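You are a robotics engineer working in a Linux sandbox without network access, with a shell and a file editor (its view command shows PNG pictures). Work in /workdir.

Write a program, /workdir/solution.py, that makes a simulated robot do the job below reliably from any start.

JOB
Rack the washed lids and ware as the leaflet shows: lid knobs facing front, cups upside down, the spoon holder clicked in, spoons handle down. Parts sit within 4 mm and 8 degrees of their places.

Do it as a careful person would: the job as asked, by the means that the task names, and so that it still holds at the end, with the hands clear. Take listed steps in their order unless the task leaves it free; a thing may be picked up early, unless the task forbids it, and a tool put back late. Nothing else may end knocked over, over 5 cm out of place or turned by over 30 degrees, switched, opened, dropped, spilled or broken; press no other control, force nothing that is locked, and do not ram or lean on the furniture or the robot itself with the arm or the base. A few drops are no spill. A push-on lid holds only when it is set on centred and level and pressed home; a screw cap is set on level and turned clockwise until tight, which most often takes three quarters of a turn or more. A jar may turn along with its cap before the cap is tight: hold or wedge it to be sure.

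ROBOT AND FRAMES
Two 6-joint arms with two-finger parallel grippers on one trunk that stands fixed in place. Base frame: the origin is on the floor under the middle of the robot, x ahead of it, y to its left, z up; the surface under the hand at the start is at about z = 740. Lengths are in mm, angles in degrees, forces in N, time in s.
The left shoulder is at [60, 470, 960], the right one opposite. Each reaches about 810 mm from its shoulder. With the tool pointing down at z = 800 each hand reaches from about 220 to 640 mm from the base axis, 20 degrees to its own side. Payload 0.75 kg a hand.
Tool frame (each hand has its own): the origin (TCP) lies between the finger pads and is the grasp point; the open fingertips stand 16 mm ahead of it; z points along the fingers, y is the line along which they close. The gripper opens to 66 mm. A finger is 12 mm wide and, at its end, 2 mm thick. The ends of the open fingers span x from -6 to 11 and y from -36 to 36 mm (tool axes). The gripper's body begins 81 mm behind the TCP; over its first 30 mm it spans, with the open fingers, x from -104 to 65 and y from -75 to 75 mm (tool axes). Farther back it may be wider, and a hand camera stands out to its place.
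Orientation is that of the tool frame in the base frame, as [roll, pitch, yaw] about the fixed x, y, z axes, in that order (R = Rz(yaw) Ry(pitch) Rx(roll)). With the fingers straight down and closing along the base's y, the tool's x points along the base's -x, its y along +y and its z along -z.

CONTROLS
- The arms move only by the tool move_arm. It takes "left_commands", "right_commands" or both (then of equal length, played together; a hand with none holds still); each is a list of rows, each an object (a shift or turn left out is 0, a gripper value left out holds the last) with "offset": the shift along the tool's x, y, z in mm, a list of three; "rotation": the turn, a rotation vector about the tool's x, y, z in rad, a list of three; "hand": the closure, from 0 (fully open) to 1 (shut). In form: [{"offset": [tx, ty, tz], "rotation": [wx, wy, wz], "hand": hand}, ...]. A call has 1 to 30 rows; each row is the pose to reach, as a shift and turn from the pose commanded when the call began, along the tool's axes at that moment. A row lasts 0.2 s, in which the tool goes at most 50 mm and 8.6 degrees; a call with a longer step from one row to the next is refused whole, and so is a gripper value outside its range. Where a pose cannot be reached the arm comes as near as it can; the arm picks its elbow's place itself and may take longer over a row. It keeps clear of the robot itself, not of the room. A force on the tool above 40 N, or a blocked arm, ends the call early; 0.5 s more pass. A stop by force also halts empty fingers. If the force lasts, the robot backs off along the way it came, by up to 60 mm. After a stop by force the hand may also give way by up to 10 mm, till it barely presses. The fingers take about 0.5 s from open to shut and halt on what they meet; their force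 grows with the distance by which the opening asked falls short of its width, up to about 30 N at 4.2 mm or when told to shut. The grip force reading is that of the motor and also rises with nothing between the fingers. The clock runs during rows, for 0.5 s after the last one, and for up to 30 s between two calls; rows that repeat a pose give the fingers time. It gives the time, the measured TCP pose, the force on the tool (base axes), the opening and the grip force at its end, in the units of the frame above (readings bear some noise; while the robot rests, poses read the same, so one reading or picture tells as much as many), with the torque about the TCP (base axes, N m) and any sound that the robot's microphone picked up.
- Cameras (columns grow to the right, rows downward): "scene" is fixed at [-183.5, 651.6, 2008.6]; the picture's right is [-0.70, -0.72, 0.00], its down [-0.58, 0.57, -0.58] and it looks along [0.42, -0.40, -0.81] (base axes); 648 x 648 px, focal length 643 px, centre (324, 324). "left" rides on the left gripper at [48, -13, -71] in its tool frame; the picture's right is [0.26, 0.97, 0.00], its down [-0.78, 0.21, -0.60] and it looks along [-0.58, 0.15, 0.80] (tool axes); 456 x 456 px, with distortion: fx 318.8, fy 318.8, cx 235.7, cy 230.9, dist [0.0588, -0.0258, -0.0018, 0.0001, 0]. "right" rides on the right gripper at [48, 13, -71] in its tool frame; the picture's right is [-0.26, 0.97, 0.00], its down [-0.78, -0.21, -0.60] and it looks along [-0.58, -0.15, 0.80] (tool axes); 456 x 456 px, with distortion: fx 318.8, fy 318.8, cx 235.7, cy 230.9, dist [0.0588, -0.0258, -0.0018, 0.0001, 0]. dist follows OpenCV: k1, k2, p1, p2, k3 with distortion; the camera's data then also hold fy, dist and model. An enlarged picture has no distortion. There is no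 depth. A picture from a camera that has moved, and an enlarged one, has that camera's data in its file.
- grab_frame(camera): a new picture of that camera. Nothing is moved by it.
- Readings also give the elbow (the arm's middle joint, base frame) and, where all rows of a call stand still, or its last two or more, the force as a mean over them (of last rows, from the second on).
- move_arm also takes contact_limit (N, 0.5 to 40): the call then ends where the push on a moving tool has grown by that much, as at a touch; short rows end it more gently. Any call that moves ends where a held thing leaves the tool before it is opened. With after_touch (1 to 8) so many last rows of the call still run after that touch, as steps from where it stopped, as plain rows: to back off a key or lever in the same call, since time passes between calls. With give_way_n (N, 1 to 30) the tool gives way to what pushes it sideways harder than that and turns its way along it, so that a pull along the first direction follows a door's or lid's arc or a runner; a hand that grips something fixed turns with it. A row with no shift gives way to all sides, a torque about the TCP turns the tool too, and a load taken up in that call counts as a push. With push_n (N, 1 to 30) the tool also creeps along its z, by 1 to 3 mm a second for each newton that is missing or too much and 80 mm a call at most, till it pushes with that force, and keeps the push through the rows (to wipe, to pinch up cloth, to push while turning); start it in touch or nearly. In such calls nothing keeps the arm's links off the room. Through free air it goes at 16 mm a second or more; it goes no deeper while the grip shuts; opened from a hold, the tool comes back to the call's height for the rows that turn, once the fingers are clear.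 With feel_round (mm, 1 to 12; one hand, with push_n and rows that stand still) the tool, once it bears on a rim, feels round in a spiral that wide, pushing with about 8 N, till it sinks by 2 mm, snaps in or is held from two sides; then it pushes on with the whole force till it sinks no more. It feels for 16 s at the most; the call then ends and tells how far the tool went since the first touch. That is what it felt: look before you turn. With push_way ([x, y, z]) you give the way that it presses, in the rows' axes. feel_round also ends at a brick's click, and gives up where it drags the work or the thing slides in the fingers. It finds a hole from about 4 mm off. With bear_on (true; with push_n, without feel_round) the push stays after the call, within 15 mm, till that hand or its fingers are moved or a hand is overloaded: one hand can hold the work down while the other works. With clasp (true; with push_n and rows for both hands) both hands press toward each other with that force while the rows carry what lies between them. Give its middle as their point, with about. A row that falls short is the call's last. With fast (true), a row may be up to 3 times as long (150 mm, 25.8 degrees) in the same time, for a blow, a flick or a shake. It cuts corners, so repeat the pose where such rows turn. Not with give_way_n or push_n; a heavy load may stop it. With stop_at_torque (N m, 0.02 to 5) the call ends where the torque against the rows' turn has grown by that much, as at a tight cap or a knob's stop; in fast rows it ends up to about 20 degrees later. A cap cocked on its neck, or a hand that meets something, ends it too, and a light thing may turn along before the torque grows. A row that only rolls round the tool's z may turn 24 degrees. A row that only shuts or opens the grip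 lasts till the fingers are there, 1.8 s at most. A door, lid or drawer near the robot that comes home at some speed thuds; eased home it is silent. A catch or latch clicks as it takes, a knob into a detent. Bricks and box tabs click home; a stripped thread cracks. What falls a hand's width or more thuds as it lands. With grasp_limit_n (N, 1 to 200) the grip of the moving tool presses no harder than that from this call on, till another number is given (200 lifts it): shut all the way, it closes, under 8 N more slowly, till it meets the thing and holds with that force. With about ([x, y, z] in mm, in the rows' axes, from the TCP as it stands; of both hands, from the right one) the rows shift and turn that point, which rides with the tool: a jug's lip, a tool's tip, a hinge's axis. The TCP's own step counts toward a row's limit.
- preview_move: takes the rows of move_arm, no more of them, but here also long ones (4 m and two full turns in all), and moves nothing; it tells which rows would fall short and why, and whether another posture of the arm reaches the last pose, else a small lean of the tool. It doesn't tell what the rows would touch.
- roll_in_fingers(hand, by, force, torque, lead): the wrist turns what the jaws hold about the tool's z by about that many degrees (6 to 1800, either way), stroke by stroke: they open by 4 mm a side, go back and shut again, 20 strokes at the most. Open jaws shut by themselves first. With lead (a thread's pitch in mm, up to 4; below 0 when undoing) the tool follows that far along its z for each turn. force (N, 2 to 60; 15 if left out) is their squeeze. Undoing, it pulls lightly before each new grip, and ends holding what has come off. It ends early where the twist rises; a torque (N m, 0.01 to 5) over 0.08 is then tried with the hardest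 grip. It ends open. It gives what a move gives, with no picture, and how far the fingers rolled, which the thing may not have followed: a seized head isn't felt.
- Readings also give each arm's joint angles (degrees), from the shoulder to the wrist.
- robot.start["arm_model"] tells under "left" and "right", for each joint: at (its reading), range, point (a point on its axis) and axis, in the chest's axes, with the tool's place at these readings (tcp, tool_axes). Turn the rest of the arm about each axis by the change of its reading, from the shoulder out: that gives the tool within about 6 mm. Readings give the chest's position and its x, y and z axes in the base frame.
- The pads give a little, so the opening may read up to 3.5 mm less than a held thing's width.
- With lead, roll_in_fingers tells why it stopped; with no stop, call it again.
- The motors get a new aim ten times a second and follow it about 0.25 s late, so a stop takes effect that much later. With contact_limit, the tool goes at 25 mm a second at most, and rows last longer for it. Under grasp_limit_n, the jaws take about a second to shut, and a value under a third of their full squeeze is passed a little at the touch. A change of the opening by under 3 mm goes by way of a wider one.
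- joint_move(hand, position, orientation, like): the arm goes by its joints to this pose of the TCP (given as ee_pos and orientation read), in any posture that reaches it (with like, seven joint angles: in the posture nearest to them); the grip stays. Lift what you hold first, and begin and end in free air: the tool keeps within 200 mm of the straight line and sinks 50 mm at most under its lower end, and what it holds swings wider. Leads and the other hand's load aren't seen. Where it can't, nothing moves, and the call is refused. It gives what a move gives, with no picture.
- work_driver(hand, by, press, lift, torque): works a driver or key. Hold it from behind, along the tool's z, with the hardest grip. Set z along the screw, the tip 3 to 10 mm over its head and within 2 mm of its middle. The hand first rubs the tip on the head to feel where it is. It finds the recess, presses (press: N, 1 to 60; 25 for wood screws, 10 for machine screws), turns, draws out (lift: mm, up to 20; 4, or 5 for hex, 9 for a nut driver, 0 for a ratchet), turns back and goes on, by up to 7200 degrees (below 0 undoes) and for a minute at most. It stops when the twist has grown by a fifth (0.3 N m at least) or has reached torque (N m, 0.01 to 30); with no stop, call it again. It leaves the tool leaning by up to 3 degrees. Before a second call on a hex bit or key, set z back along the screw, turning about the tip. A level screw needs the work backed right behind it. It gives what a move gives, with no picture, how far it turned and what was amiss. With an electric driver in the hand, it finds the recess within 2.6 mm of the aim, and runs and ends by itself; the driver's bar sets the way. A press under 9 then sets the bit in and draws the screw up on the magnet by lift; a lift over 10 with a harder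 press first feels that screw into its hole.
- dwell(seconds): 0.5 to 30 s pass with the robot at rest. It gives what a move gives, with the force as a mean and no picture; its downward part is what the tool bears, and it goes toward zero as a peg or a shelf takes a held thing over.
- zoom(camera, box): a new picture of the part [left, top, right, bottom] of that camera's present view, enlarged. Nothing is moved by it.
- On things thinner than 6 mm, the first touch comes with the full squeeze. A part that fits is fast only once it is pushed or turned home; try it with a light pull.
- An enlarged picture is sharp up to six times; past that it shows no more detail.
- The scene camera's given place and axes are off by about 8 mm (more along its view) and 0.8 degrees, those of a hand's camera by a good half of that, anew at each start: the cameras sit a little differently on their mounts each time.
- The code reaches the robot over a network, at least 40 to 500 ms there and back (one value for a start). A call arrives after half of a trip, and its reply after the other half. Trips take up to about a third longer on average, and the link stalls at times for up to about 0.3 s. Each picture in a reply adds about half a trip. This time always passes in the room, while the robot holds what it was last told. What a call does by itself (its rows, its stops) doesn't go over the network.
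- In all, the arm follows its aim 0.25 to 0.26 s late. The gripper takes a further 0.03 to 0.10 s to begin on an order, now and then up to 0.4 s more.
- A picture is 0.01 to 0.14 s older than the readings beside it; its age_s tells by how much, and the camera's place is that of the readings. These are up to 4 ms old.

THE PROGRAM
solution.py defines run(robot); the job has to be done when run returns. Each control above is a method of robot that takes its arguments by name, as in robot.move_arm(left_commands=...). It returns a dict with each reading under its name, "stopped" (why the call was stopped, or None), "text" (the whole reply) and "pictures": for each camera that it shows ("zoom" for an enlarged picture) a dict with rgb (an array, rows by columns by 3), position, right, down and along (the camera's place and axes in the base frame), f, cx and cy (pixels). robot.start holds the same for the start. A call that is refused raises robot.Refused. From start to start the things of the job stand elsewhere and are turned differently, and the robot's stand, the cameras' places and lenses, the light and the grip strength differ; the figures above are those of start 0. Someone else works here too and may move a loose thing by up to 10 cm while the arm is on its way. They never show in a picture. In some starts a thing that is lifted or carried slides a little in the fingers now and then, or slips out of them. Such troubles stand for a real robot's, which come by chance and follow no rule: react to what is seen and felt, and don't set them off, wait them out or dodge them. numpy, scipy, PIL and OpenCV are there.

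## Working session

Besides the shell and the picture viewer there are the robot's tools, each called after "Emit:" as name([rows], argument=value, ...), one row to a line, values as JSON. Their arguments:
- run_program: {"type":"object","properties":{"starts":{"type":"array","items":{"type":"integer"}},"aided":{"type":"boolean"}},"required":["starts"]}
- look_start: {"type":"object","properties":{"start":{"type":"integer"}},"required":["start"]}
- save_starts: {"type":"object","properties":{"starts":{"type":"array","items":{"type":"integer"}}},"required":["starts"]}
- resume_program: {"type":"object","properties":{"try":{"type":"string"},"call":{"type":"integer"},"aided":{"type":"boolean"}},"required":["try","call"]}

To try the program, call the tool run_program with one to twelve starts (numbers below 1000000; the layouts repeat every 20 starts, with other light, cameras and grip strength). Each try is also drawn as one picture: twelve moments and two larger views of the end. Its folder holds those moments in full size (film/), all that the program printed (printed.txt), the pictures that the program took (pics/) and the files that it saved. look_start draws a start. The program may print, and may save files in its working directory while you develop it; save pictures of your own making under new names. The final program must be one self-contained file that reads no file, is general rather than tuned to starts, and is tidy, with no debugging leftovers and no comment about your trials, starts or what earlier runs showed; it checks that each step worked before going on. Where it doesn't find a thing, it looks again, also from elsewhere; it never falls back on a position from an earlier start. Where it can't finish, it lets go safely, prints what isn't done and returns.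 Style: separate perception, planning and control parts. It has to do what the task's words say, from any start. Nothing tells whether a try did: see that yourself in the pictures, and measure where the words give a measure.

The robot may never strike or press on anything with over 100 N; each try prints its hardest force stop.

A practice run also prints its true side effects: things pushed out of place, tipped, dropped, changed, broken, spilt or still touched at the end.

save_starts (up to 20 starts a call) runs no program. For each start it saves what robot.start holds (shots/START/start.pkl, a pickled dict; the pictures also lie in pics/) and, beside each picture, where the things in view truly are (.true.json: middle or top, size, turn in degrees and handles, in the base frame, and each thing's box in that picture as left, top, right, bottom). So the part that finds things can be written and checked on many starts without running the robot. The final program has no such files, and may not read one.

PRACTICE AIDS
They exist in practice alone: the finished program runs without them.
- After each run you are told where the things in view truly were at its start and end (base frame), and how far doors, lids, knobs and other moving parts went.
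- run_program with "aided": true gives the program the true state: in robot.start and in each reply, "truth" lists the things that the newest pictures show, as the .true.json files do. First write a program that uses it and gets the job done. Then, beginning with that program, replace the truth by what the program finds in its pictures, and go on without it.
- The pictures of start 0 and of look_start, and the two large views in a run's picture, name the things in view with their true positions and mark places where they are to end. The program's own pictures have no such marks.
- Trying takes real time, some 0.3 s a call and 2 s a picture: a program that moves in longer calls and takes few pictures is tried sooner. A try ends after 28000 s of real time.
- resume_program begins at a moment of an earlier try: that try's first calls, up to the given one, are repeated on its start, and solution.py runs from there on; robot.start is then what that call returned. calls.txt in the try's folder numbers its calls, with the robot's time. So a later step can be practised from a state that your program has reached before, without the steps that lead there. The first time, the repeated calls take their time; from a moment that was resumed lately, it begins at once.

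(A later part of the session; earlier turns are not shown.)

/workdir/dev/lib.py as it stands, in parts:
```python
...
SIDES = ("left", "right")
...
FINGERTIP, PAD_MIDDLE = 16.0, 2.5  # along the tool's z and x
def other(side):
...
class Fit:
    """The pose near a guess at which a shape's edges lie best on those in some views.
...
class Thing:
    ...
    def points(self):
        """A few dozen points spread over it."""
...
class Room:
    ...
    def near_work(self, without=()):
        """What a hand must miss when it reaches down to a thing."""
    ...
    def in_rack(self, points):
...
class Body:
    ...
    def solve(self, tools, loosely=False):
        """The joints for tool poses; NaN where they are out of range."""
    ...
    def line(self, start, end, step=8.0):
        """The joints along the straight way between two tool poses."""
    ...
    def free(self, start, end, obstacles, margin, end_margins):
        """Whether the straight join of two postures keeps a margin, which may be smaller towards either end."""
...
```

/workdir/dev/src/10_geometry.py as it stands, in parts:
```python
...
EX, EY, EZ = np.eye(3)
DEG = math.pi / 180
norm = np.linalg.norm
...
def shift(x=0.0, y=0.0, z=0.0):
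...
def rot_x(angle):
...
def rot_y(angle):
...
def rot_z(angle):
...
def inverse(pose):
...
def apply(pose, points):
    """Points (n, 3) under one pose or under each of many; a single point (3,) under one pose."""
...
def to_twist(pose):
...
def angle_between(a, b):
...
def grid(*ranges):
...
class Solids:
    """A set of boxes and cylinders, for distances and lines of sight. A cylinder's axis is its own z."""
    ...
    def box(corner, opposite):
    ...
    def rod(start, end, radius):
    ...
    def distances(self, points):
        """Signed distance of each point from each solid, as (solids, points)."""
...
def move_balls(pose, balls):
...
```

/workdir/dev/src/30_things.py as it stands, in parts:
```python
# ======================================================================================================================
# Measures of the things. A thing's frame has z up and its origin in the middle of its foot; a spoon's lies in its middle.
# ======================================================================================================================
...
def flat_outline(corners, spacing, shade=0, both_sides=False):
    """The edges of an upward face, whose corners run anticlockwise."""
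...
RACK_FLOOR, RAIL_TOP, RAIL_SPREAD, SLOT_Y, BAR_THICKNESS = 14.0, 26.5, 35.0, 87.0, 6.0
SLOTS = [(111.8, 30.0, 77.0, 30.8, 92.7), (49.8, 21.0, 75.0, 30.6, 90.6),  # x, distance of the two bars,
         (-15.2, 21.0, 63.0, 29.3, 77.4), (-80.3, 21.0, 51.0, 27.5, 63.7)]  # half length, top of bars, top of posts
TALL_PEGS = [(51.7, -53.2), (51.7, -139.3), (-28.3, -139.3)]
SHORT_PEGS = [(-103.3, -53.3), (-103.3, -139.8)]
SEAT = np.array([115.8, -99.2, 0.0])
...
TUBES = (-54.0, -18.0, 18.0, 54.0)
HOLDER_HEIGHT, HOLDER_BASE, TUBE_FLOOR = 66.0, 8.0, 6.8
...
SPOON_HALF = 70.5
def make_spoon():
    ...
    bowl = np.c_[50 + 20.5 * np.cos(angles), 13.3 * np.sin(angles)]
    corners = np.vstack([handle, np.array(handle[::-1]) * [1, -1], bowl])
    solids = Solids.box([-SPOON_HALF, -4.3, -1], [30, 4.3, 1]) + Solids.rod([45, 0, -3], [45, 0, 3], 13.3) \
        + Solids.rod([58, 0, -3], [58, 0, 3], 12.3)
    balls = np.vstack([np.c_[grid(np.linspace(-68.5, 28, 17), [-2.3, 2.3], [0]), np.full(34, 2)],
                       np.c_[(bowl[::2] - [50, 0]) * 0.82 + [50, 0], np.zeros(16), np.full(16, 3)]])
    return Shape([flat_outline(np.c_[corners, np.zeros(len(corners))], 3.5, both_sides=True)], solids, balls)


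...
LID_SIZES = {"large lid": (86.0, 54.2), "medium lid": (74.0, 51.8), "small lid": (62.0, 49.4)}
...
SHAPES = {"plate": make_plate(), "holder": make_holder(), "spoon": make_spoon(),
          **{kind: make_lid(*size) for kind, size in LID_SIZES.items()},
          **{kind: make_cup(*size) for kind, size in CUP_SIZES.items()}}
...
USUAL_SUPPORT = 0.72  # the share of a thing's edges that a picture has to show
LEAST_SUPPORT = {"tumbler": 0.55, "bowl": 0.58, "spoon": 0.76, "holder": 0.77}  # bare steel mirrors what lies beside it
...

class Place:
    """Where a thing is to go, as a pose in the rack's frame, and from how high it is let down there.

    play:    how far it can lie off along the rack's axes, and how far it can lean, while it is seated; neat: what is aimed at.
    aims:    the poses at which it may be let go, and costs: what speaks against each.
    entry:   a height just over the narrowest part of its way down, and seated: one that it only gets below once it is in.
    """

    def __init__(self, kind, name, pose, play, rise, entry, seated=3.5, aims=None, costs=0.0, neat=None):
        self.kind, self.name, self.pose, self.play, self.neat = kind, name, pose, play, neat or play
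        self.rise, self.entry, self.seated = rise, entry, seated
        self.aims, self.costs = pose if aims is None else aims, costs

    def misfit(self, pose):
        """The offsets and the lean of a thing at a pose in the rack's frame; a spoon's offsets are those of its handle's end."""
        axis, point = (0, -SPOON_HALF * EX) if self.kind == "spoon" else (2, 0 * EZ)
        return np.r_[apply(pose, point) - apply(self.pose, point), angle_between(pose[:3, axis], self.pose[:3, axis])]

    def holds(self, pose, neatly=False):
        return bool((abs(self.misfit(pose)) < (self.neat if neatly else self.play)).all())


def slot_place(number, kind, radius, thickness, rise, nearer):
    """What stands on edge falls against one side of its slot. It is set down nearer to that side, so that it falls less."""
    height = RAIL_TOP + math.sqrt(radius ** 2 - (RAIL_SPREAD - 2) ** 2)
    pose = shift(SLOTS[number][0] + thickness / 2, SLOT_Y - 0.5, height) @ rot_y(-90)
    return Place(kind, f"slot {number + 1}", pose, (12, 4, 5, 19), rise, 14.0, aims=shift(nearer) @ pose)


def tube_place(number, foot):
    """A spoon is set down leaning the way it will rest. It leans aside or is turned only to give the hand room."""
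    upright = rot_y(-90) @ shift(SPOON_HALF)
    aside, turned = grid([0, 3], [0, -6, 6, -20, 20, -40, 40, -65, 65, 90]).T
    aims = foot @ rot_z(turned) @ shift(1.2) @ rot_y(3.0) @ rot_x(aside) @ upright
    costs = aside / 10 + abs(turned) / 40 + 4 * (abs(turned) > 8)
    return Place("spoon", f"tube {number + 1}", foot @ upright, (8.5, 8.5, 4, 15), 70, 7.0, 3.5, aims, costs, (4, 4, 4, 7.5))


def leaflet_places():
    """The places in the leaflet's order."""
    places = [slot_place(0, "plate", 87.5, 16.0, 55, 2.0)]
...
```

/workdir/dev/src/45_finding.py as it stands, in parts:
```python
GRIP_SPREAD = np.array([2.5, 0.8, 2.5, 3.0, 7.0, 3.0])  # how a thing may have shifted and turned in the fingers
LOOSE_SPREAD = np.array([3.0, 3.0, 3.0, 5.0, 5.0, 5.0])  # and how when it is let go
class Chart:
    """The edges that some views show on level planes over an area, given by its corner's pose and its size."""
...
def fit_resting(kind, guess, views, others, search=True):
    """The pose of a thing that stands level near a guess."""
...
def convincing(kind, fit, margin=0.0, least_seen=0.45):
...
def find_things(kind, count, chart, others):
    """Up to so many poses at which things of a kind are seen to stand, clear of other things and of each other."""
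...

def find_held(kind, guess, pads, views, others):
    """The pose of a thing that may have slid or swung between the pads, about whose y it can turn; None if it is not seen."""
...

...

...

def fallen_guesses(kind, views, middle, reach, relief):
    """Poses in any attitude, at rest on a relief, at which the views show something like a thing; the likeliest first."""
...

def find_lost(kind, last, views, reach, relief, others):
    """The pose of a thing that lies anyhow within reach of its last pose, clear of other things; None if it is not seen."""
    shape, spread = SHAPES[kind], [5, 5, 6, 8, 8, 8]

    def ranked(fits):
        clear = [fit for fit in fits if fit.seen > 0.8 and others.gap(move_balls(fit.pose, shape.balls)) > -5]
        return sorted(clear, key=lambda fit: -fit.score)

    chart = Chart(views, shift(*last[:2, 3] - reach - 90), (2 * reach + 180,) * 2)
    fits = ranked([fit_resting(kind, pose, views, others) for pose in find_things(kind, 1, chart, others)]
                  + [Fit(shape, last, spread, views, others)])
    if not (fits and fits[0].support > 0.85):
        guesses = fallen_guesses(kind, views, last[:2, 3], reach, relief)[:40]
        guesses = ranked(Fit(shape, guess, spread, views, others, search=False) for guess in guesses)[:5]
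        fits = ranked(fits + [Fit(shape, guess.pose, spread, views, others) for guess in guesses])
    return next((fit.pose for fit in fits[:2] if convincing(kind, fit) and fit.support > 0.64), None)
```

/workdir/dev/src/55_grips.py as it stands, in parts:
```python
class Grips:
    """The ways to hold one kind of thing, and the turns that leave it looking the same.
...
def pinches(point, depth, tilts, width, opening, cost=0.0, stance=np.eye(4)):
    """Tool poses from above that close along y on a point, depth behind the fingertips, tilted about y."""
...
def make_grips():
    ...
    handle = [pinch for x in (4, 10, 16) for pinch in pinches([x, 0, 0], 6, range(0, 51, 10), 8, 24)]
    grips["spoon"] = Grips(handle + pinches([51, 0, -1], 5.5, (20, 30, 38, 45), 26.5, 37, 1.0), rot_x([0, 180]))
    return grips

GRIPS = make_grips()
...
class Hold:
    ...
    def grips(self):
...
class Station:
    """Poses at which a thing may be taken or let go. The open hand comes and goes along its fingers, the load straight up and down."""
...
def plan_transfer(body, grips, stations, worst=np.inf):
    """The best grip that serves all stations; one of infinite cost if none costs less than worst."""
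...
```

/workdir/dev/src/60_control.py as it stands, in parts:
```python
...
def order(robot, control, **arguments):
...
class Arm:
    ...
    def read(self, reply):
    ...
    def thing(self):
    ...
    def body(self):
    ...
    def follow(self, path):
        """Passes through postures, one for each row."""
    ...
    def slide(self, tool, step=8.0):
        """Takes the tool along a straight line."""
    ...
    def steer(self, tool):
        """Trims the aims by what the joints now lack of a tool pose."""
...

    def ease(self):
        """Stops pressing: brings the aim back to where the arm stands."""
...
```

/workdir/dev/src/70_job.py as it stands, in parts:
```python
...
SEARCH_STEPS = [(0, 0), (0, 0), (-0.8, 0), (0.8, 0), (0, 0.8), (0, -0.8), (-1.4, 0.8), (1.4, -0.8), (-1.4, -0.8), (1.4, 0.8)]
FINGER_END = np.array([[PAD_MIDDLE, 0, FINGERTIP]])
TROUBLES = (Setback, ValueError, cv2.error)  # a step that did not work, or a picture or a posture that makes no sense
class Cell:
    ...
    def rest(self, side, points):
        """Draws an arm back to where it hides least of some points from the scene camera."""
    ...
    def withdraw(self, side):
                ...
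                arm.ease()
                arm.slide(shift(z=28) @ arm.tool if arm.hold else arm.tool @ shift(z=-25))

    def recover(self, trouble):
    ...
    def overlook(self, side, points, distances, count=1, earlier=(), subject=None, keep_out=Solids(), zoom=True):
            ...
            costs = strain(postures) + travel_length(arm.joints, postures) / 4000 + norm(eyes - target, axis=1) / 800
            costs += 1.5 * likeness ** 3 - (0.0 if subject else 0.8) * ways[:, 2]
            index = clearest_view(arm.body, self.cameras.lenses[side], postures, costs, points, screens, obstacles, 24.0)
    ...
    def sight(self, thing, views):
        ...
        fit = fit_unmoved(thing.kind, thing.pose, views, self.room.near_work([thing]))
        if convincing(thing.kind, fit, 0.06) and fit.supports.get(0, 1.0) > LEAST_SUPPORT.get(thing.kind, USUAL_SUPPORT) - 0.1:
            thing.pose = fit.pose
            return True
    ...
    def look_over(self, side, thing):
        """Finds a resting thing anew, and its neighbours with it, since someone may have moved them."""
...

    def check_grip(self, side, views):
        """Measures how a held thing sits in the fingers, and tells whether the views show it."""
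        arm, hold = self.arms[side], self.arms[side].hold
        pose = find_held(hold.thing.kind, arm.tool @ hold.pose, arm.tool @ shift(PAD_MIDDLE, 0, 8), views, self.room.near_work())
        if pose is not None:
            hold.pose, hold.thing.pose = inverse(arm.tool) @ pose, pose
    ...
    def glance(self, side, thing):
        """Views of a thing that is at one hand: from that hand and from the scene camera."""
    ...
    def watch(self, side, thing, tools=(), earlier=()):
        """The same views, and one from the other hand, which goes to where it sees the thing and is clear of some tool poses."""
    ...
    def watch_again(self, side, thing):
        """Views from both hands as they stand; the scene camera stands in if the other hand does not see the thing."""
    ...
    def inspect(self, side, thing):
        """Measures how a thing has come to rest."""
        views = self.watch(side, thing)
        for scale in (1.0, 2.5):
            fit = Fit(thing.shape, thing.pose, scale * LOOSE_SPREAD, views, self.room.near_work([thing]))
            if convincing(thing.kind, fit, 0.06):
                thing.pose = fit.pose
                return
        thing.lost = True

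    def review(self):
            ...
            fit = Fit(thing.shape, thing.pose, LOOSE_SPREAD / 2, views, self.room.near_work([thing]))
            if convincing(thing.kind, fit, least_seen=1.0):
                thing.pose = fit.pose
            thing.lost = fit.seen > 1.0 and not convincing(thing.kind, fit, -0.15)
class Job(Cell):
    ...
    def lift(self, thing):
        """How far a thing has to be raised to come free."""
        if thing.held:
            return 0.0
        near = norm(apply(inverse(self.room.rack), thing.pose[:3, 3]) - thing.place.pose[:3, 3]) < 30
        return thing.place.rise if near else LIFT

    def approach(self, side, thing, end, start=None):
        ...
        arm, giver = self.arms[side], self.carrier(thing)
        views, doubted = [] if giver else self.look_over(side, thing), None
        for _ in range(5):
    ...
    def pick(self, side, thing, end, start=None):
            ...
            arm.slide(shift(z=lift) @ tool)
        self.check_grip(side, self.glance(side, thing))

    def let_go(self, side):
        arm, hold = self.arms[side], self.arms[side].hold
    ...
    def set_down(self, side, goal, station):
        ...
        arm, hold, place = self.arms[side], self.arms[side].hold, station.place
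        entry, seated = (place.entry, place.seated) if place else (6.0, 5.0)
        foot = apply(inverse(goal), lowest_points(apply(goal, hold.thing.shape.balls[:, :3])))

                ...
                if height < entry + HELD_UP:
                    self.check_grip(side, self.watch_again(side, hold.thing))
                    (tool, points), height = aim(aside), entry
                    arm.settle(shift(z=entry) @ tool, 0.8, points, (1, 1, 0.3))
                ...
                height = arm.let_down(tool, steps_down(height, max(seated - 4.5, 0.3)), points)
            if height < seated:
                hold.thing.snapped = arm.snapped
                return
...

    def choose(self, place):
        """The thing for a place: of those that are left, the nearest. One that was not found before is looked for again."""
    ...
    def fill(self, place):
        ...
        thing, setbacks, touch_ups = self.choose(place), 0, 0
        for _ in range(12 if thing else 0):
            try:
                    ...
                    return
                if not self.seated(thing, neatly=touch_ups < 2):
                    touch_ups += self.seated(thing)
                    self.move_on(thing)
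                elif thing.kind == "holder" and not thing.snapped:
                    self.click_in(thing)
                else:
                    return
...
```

View /tmp/a.png

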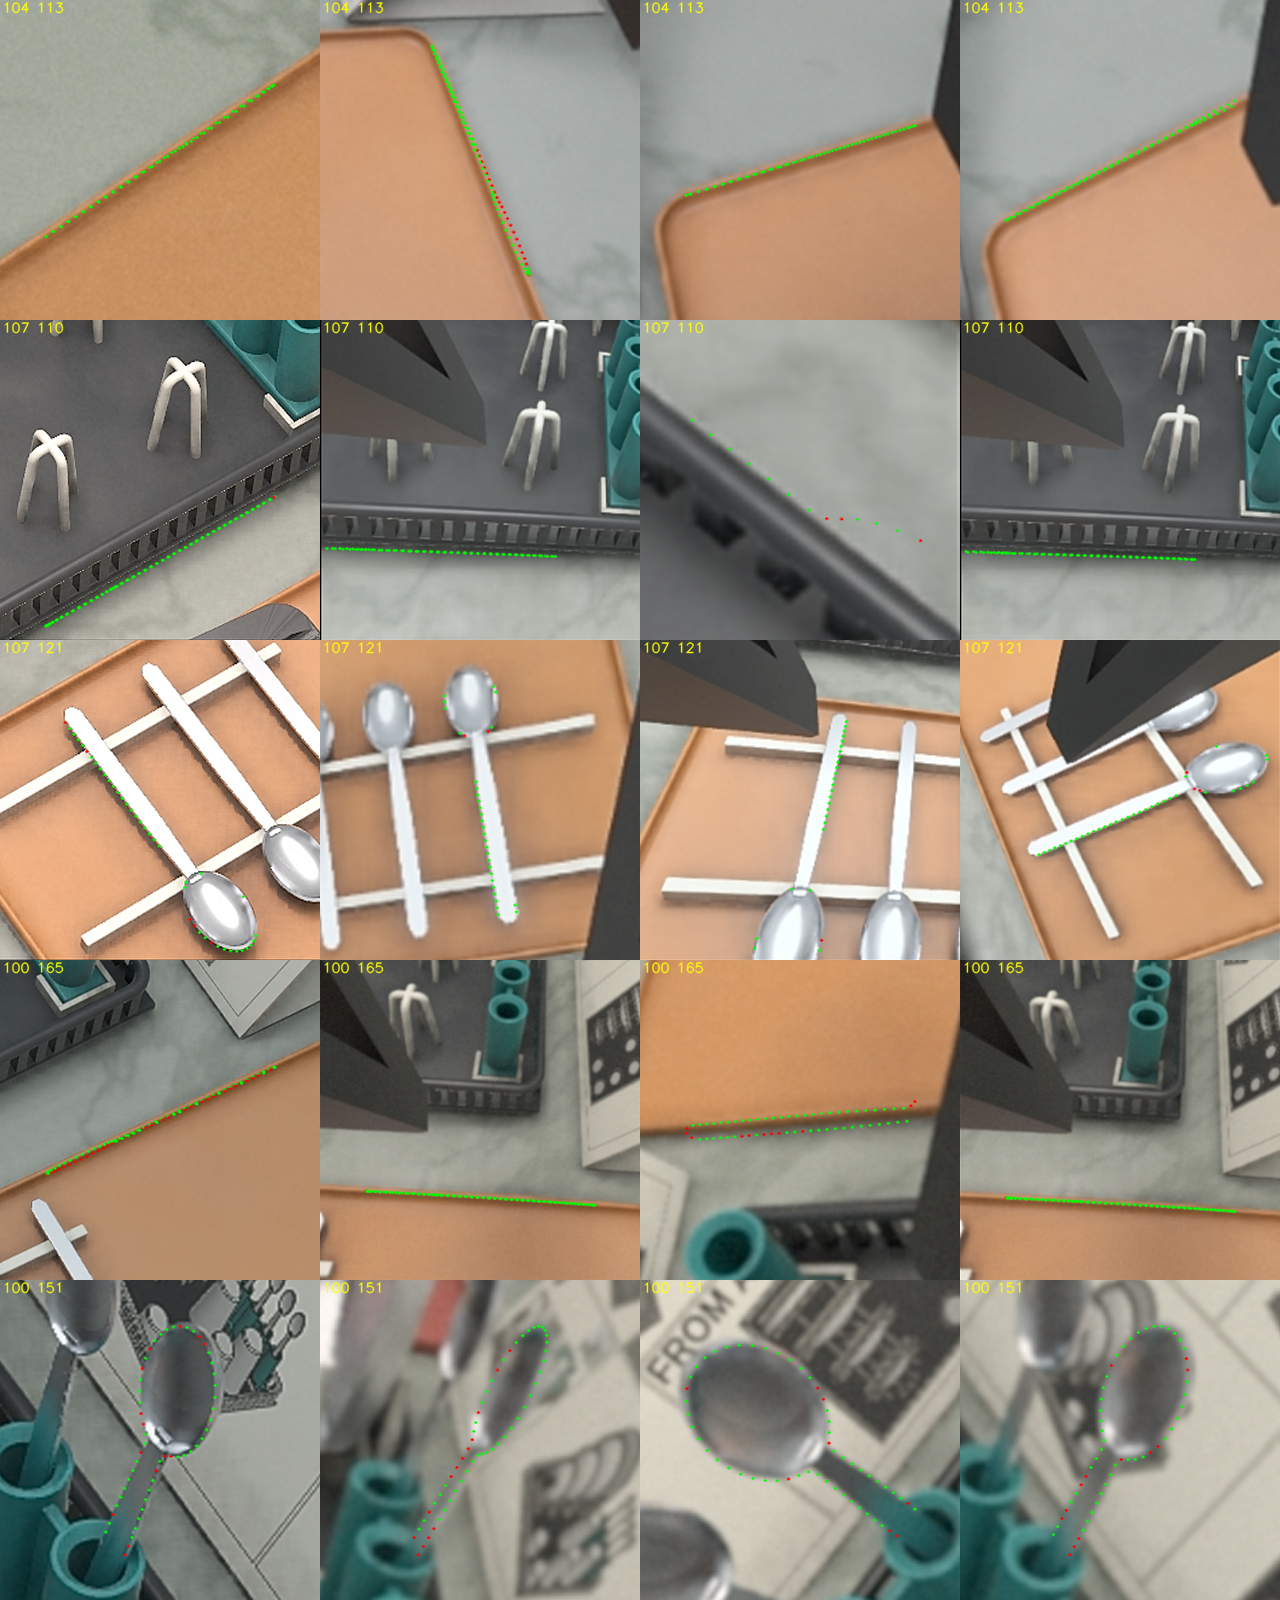

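```bash
cd /workdir/dev; cp -r src src_old7
python3 - <<'E'
import re
def sub(f,a,b):
    s=open(f).read(); assert s.count(a)==1,(f,a,s.count(a)); open(f,'w').write(s.replace(a,b))
T='src/30_things.py'
sub(T,'''    corners = np.vstack([handle, np.array(handle[::-1]) * [1, -1], bowl])
    solids = Solids.box([-SPOON_HALF, -4.3, -1], [30, 4.3, 1]) + Solids.rod([45, 0, -3], [45, 0, 3], 13.3) \\
        + Solids.rod([58, 0, -3], [58, 0, 3], 12.3)
''','''    corners = np.c_[np.vstack([handle, np.array(handle[::-1]) * [1, -1], bowl]), np.repeat([0, 0.6], [8, 32])]
    solids = Solids.box([-SPOON_HALF, -4.3, -1], [30, 4.3, 1]) + Solids.rod([45, 0, -4], [45, 0, 2], 13.3) \\
        + Solids.rod([58, 0, -4], [58, 0, 2], 12.3)
''')
sub(T,"flat_outline(np.c_[corners, np.zeros(len(corners))], 3.5, both_sides=True)","flat_outline(corners, 3.5, both_sides=True)")
sub(T,"a spoon's lies in its middle.","a spoon's lies in its middle,\n# with x towards its bowl and z out of its hollow.")
s=open(T).read(); i=s.index('class Place:')
s=s[:i]+'''class Place:
    """Where a thing is to go, as a pose in the rack's frame, and from how high it is let down there.

    play:    the greatest misfit with which it is seated; neat: the greatest that is not worth a touch-up.
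    aims:    the poses at which it may be let go, the best first, and costs: what speaks against each.
    entry:   a height just over the narrowest part of its way down, and seated: one that it only gets below once it is in.
    press:   how far the hand aims below where the thing comes to bear.
    """

    def __init__(self, kind, name, pose, play, rise, entry, seated=3.5, press=0.0, aims=None, costs=0.0, neat=None):
        self.kind, self.name, self.pose, self.play, self.neat = kind, name, pose, play, neat or play
        self.rise, self.entry, self.seated, self.press = rise, entry, seated, press
        self.aims, self.costs = pose[None] if aims is None else aims, costs

    def misfit(self, pose):
        """The three offsets, the lean and the twist of a thing at a pose in the rack's frame; a spoon's at its handle's end."""
        axis, point = (0, -SPOON_HALF * EX) if self.kind == "spoon" else (2, 0 * EZ)
        twist = to_twist(inverse(self.pose) @ pose)[3] if self.kind == "spoon" else 0.0
        return np.r_[apply(pose, point) - apply(self.pose, point), angle_between(pose[:3, axis], self.pose[:3, axis]), twist]

    def holds(self, pose, neatly=False):
        return bool((abs(self.misfit(pose)) < (self.neat if neatly else self.play)).all())


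def slot_place(number, kind, radius, thickness, rise, nearer):
    """What stands on edge falls against one side of its slot. It is set down nearer to that side, so that it falls less."""
    height = RAIL_TOP + math.sqrt(radius ** 2 - (RAIL_SPREAD - 2) ** 2)
    pose = shift(SLOTS[number][0] + thickness / 2, SLOT_Y - 0.5, height) @ rot_y(-90)
    return Place(kind, f"slot {number + 1}", pose, (12, 4, 5, 19, 180), rise, 14.0, aims=shift(nearer) @ pose[None])


def tube_place(number, foot):
    """A spoon is set down leaning the way it will rest. It leans aside or is turned only to give the hand room."""
    upright = rot_y(-90) @ shift(SPOON_HALF)
    aside, turned = grid([0, 3], [0, -6, 6, -20, 20, -40, 40, -65, 65, 90]).T
    aims = foot @ rot_z(turned) @ shift(1.2) @ rot_y(4.0) @ rot_x(aside) @ upright
    costs = aside / 10 + abs(turned) / 40 + 3 * (abs(turned) > 8)
    return Place("spoon", f"tube {number + 1}", foot @ upright, (8.5, 8.5, 4.5, 15, 180), 70, 7.0, 3.5, 2.5, aims, costs, (3.5, 3.5, 4.5, 7.2, 8))


def leaflet_places():
    """The places in the leaflet's order."""
    places = [slot_place(0, "plate", 87.5, 16.0, 55, 2.0)]
    places += [slot_place(i + 1, kind, radius, 7.0, 55 - 5 * i, -2.0) for i, (kind, (radius, _)) in enumerate(LID_SIZES.items())]
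    seat = shift(*SEAT) @ shift(z=RACK_FLOOR)
    places.append(Place("holder", "seat", seat @ rot_z(90), (2.5, 2.5, 7.6, 5.5, 180), 25, 11.5, 8.0, 3.5))
    places += [tube_place(i, seat @ shift(0, y, TUBE_FLOOR)) for i, y in enumerate(TUBES[::-1])]
    for kind, name, pegs, rise in (("tumbler", "tall peg", TALL_PEGS, 68), ("bowl", "short peg", SHORT_PEGS, 38)):
        places += [Place(kind, f"{name} {i + 1}", shift(x, y, RACK_FLOOR), (9, 9, 4, 8, 180), rise, 6.0, 3.5, 1.0, neat=(2, 2, 3.5, 5, 180))
                   for i, (x, y) in enumerate(pegs)]
    return places
'''
open(T,'w').write(s)

F='src/45_finding.py'
s=open(F).read(); i=s.index('def find_held'); j=s.index('def fallen_guesses')
s=s[:i]+'''def find_held(kind, guess, pads, views, others, free):
    """The pose of a thing that may have slid between the pads or, if it hangs free, swung about their y; None if it is not seen."""
    def fit(scale, swing):
        return Fit(SHAPES[kind], pads @ rot_y(swing) @ inverse(pads) @ guess, scale * GRIP_SPREAD, views, others, pads)

    trials = [(fit(1.0, 0), -0.08)]
    if not convincing(kind, trials[0][0], 0.08, 0.2):
        trials.append((fit(2.5, 0), 0.0))
    if free and not any(convincing(kind, found, 0.03, 0.2) for found, _ in trials):
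        trials += [(fit(2.5, swing), 0.1) for swing in (-30, 30, -60, 60, -90, 90)]
    fits = [found for found, margin in trials if convincing(kind, found, margin, 0.2)]
    return max(fits, key=lambda found: found.score * found.seen ** 0.3).pose if fits else None


def attitudes(kind):
    """Turns that cover the ways in which a fallen thing may lie."""
    if kind == "spoon":
        yaw, pitch = grid(range(0, 360, 9), [-18, 0, 18]).T
        return rot_z(yaw) @ rot_y(pitch)
    if kind == "holder":
        yaw, roll = grid(range(0, 360, 10), [0, 30, 60, 90, 180]).T
        return rot_z(yaw) @ rot_x(roll)
    tilts = (0, 11, 23, 36, 50, 65, 80, 96, 115, 135, 153, 167, 180)
    return np.vstack([rot_z(np.linspace(0, 360, 1 + int(26 * math.sin(tilt * DEG)), endpoint=False)) @ rot_y(tilt) for tilt in tilts])


'''+s[j:]
i=s.index('def find_lost')
s=s[:i]+'''def find_lost(kind, last, views, reach, relief, others):
    """The pose of a thing that lies anyhow within reach of its last pose, clear of other things; None if it is not seen."""
    shape, spread = SHAPES[kind], [5, 5, 6, 8, 8, 8]

    def plausible(fit):
        balls = move_balls(fit.pose, shape.balls)
        gaps = others.distances(balls[:, :3]).min(0) - balls[:, 3]
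        return fit.seen > 0.8 and norm(fit.twist[3:]) < 22 and gaps.min() > -5 and np.mean(gaps < 0) < 0.35

    def ranked(fits):
        return sorted(filter(plausible, fits), key=lambda fit: -fit.score)

    near = Fit(shape, last, spread, views, others)
    if convincing(kind, near, -0.06) and near.support > 0.62 and norm(near.twist) < 12:
        return near.pose
    chart = Chart(views, shift(*last[:2, 3] - reach - 90), (2 * reach + 180,) * 2)
    fits = ranked([near] + [fit_resting(kind, pose, views, others) for pose in find_things(kind, 1, chart, others)])
    if not (fits and convincing(kind, fits[0], 0.1) and fits[0].support > 0.78):
        guesses = fallen_guesses(kind, views, last[:2, 3], reach, relief)[:40]
        guesses = ranked(Fit(shape, guess, spread, views, others, search=False) for guess in guesses)[:5]
        fits = ranked(fits + [Fit(shape, guess.pose, spread, views, others) for guess in guesses])
    return next((fit.pose for fit in fits[:2] if convincing(kind, fit) and fit.support > 0.64), None)
'''
open(F,'w').write(s)

G='src/55_grips.py'
sub(G,'''    grips["spoon"] = Grips(handle + pinches([51, 0, -1], 5.5, (20, 30, 38, 45), 26.5, 37, 1.0), rot_x([0, 180]))
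''','''    across = pinches([51, 0, -1], 5.5, (20, 30, 38, 45, 60, 75), 26.5, 37, 1.0)
    flat = [pinch for sign in (-1, 1) for pinch in pinches([52, 0, -1], 5, (30, 45, 60, 75, 90), 6.5, 22, 0.5, rot_x(90 * sign))]
    grips["spoon"] = Grips(handle + across + flat, rot_x([0]))
''')

C='src/60_control.py'
sub(C,'''    def ease(self):''','''    def bed(self, tool, height, points, tolerance=0.7):
        """Aims at a height over a tool pose that makes the load bear lightly, and shifts it till it is right over that pose."""
        for attempt in range(10):
            self.follow(self.body.solve(shift(z=height) @ tool, loosely=True)[None])
            miss = self.miss(tool, points).mean(0)
            if norm(miss[:2]) < tolerance * max(1, attempt / 4) or self.snapped:
                break
            self.steer(shift(z=miss[2]) @ tool)
        return miss[2]

    def ease(self):''')

J='src/70_job.py'
sub(J,'''                arm.slide(shift(z=28) @ arm.tool if arm.hold else arm.tool @ shift(z=-25))
''','''                line = arm.body.line(arm.tool, shift(z=28) @ arm.tool if arm.hold else arm.tool @ shift(z=-25))[1:]
                raised = arm.joints - np.outer([0.8, 1.6, 2.4], [0, 1, 0, 0, 0, 0])
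                arm.follow(raised if np.isnan(line).any() else line)
''')
sub(J,"costs += 1.5 * likeness ** 3 - (0.0 if subject else 0.8) * ways[:, 2]","costs += 1.5 * likeness ** 3 + 2.0 * (likeness > 0.97) - (0.0 if subject else 0.8) * ways[:, 2]")
sub(J,'''        if convincing(thing.kind, fit, 0.06) and fit.supports.get(0, 1.0) > LEAST_SUPPORT.get(thing.kind, USUAL_SUPPORT) - 0.1:
''','''        margin = RACKED_MARGIN if self.room.in_rack(thing.pose[:3, 3]) else 0.06
        if convincing(thing.kind, fit, margin) and fit.supports.get(0, 1.0) > LEAST_SUPPORT.get(thing.kind, USUAL_SUPPORT) + margin - 0.16:
''')
sub(J,'''FINGER_END = ''','''RACKED_MARGIN = -0.06  # amid the rack's wires fewer of a thing's edges show
FINGER_END = ''')
sub(J,'''    def check_grip(self, side, views):
        """Measures how a held thing sits in the fingers, and tells whether the views show it."""
        arm, hold = self.arms[side], self.arms[side].hold
        pose = find_held(hold.thing.kind, arm.tool @ hold.pose, arm.tool @ shift(PAD_MIDDLE, 0, 8), views, self.room.near_work())
''','''    def check_grip(self, side, views, free=True):
        """Measures how a held thing sits in the fingers, and tells whether the views show it. It cannot swing unless it is free."""
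        arm, hold = self.arms[side], self.arms[side].hold
        pose = find_held(hold.thing.kind, arm.tool @ hold.pose, arm.tool @ shift(PAD_MIDDLE, 0, 8), views, self.room.near_work(), free)
''')
sub(J,'''        views = self.watch(side, thing)
        for scale in (1.0, 2.5):
            fit = Fit(thing.shape, thing.pose, scale * LOOSE_SPREAD, views, self.room.near_work([thing]))
            if convincing(thing.kind, fit, 0.06):
                thing.pose = fit.pose
                return
        thing.lost = True
''','''        views, others = self.watch(side, thing), self.room.near_work([thing])
        fit = Fit(thing.shape, thing.pose, LOOSE_SPREAD, views, others)
        if not convincing(thing.kind, fit, 0.06):
            fit = max(fit, Fit(thing.shape, thing.pose, 2.5 * LOOSE_SPREAD, views, others), key=lambda found: found.score)
        thing.lost = not (convincing(thing.kind, fit, RACKED_MARGIN) and fit.support > 0.6)
        thing.pose = thing.pose if thing.lost else fit.pose
''')
sub(J,'''            if convincing(thing.kind, fit, least_seen=1.0):
''','''            if convincing(thing.kind, fit, RACKED_MARGIN, 1.0):
''')
sub(J,'''        near = norm(apply(inverse(self.room.rack), thing.pose[:3, 3]) - thing.place.pose[:3, 3]) < 30
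''','''        if self.seated(thing):
            return thing.place.entry
        near = norm(apply(inverse(self.room.rack), thing.pose[:3, 3]) - thing.place.pose[:3, 3]) < 30
''')
sub(J,'''"""How far a thing has to be raised to come free."""''','''"""How far a thing has to be raised: till it comes free, or only a little if it is seated."""''')
sub(J,"views, doubted = [] if giver else self.look_over(side, thing), None","views, doubted = [] if giver or self.seated(thing) else self.look_over(side, thing), None")
sub(J,'''        self.check_grip(side, self.glance(side, thing))

''','''        self.check_grip(side, self.glance(side, thing), lift >= 20)

''')
sub(J,'''        entry, seated = (place.entry, place.seated) if place else (6.0, 5.0)
''','''        entry, seated, press = (place.entry, place.seated, place.press) if place else (6.0, 5.0, 0.0)
''')
sub(J,"self.check_grip(side, self.watch_again(side, hold.thing))\n","self.check_grip(side, self.watch_again(side, hold.thing), free=False)\n")
sub(J,'''            if height < seated:
                hold.thing.snapped''','''                if press and height < entry and not arm.snapped:
                    height = arm.bed(tool, (height if height > 1.5 else 0.0) - press, points)
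            if height < seated:
                hold.thing.snapped''')
sub(J,'''    def choose(self, place):''','''    def touch_up(self, thing):
        """Raises a thing that is seated but askew by a little, and sets it down anew."""
        place, obstacles = thing.place, self.room.near_work([thing])
        goals = self.room.rack @ place.aims[0] @ GRIPS[thing.kind].spins
        goal = goals[norm(to_twist(inverse(thing.pose) @ goals), axis=1).argmin()]
        start, end = Station(thing.pose, obstacles, place.entry), Station(goal, obstacles, place.entry, place=place)
        costs = {side: plan_transfer(body, GRIPS[thing.kind], [start, end]).cost for side, body in self.bodies().items()}
        side = min(SIDES, key=costs.get)
        if costs[side] < np.inf:
            self.rest(other(side), thing.points())
            self.pick(side, thing, end)
            self.set_down(side, goal, end)
            self.let_go(side)
            self.inspect(side, thing)

    def choose(self, place):''')
sub(J,'''                if not self.seated(thing, neatly=touch_ups < 2):
                    touch_ups += self.seated(thing)
                    self.move_on(thing)
                elif thing.kind == "holder" and not thing.snapped:
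                    self.click_in(thing)
''','''                if not self.seated(thing):
                    self.move_on(thing)
                elif thing.kind == "holder" and not thing.snapped:
                    self.click_in(thing)
                elif touch_ups < 4 and not self.seated(thing, neatly=True):
                    touch_ups += 1
                    self.touch_up(thing)
''')
sub(J,"for _ in range(12 if thing else 0):","for _ in range(14 if thing else 0):")
E
./build.sh; grep -n "def to_twist" -A12 src/10_geometry.py
```

```text
96:def to_twist(pose):
97-    return np.concatenate([pose[..., :3, 3], Rotation.from_matrix(pose[..., :3, :3]).as_rotvec() / DEG], -1)
98-
99-
100-def between(a, b, share):
101-    """The pose that share of the straight way from a to b."""
102-    return a @ from_twist(np.multiply.outer(share, to_twist(inverse(a) @ b)))
103-
104-
105-def angle_between(a, b):
106-    return math.acos(np.clip(unit(a) @ unit(b), -1, 1)) / DEG
107-
108-
```

```bash
cd /workdir; ls dev; wc -l dev/src/*.py solution.py
```

```text
C0.pkl
C15.pkl
C2.pkl
b1.py
base0.py
base1.py
build.sh
cal.pkl
d1.py
d2.py
dbg.py
dbg_old.py
dv.py
e1.py
e2.py
ev.py
ev2.py
ev3.py
f1.py
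f2.py
f3.py
g1.py
g2.py
g3.py
k1.pkl
k1.py
k2.py
kin.py
lib.py
logm.py
m1.py
m2.py
mk.py
mont.py
p1.py
p2.py
p3.py
p4.py
p5.py
p6.py
p7.py
p8.py
p9.py
prof.py
rk0.py
rk1.pkl
rk1.py
rk2.pkl
rk2.py
rk3.pkl
rk3.py
s1.py
sf.py
side.py
sim.py
sp1.py
src
src_old5
src_old6
src_old7
st1.py
t1.py
v1.py
v2.py
vlib.py
x1.py
x2.py
   214 dev/src/10_geometry.py
   125 dev/src/20_robot.py
   246 dev/src/30_things.py
   319 dev/src/40_perception.py
   167 dev/src/45_finding.py
   270 dev/src/50_planning.py
   138 dev/src/55_grips.py
   228 dev/src/60_control.py
   572 dev/src/70_job.py
  2279 solution.py
  4558 total
```

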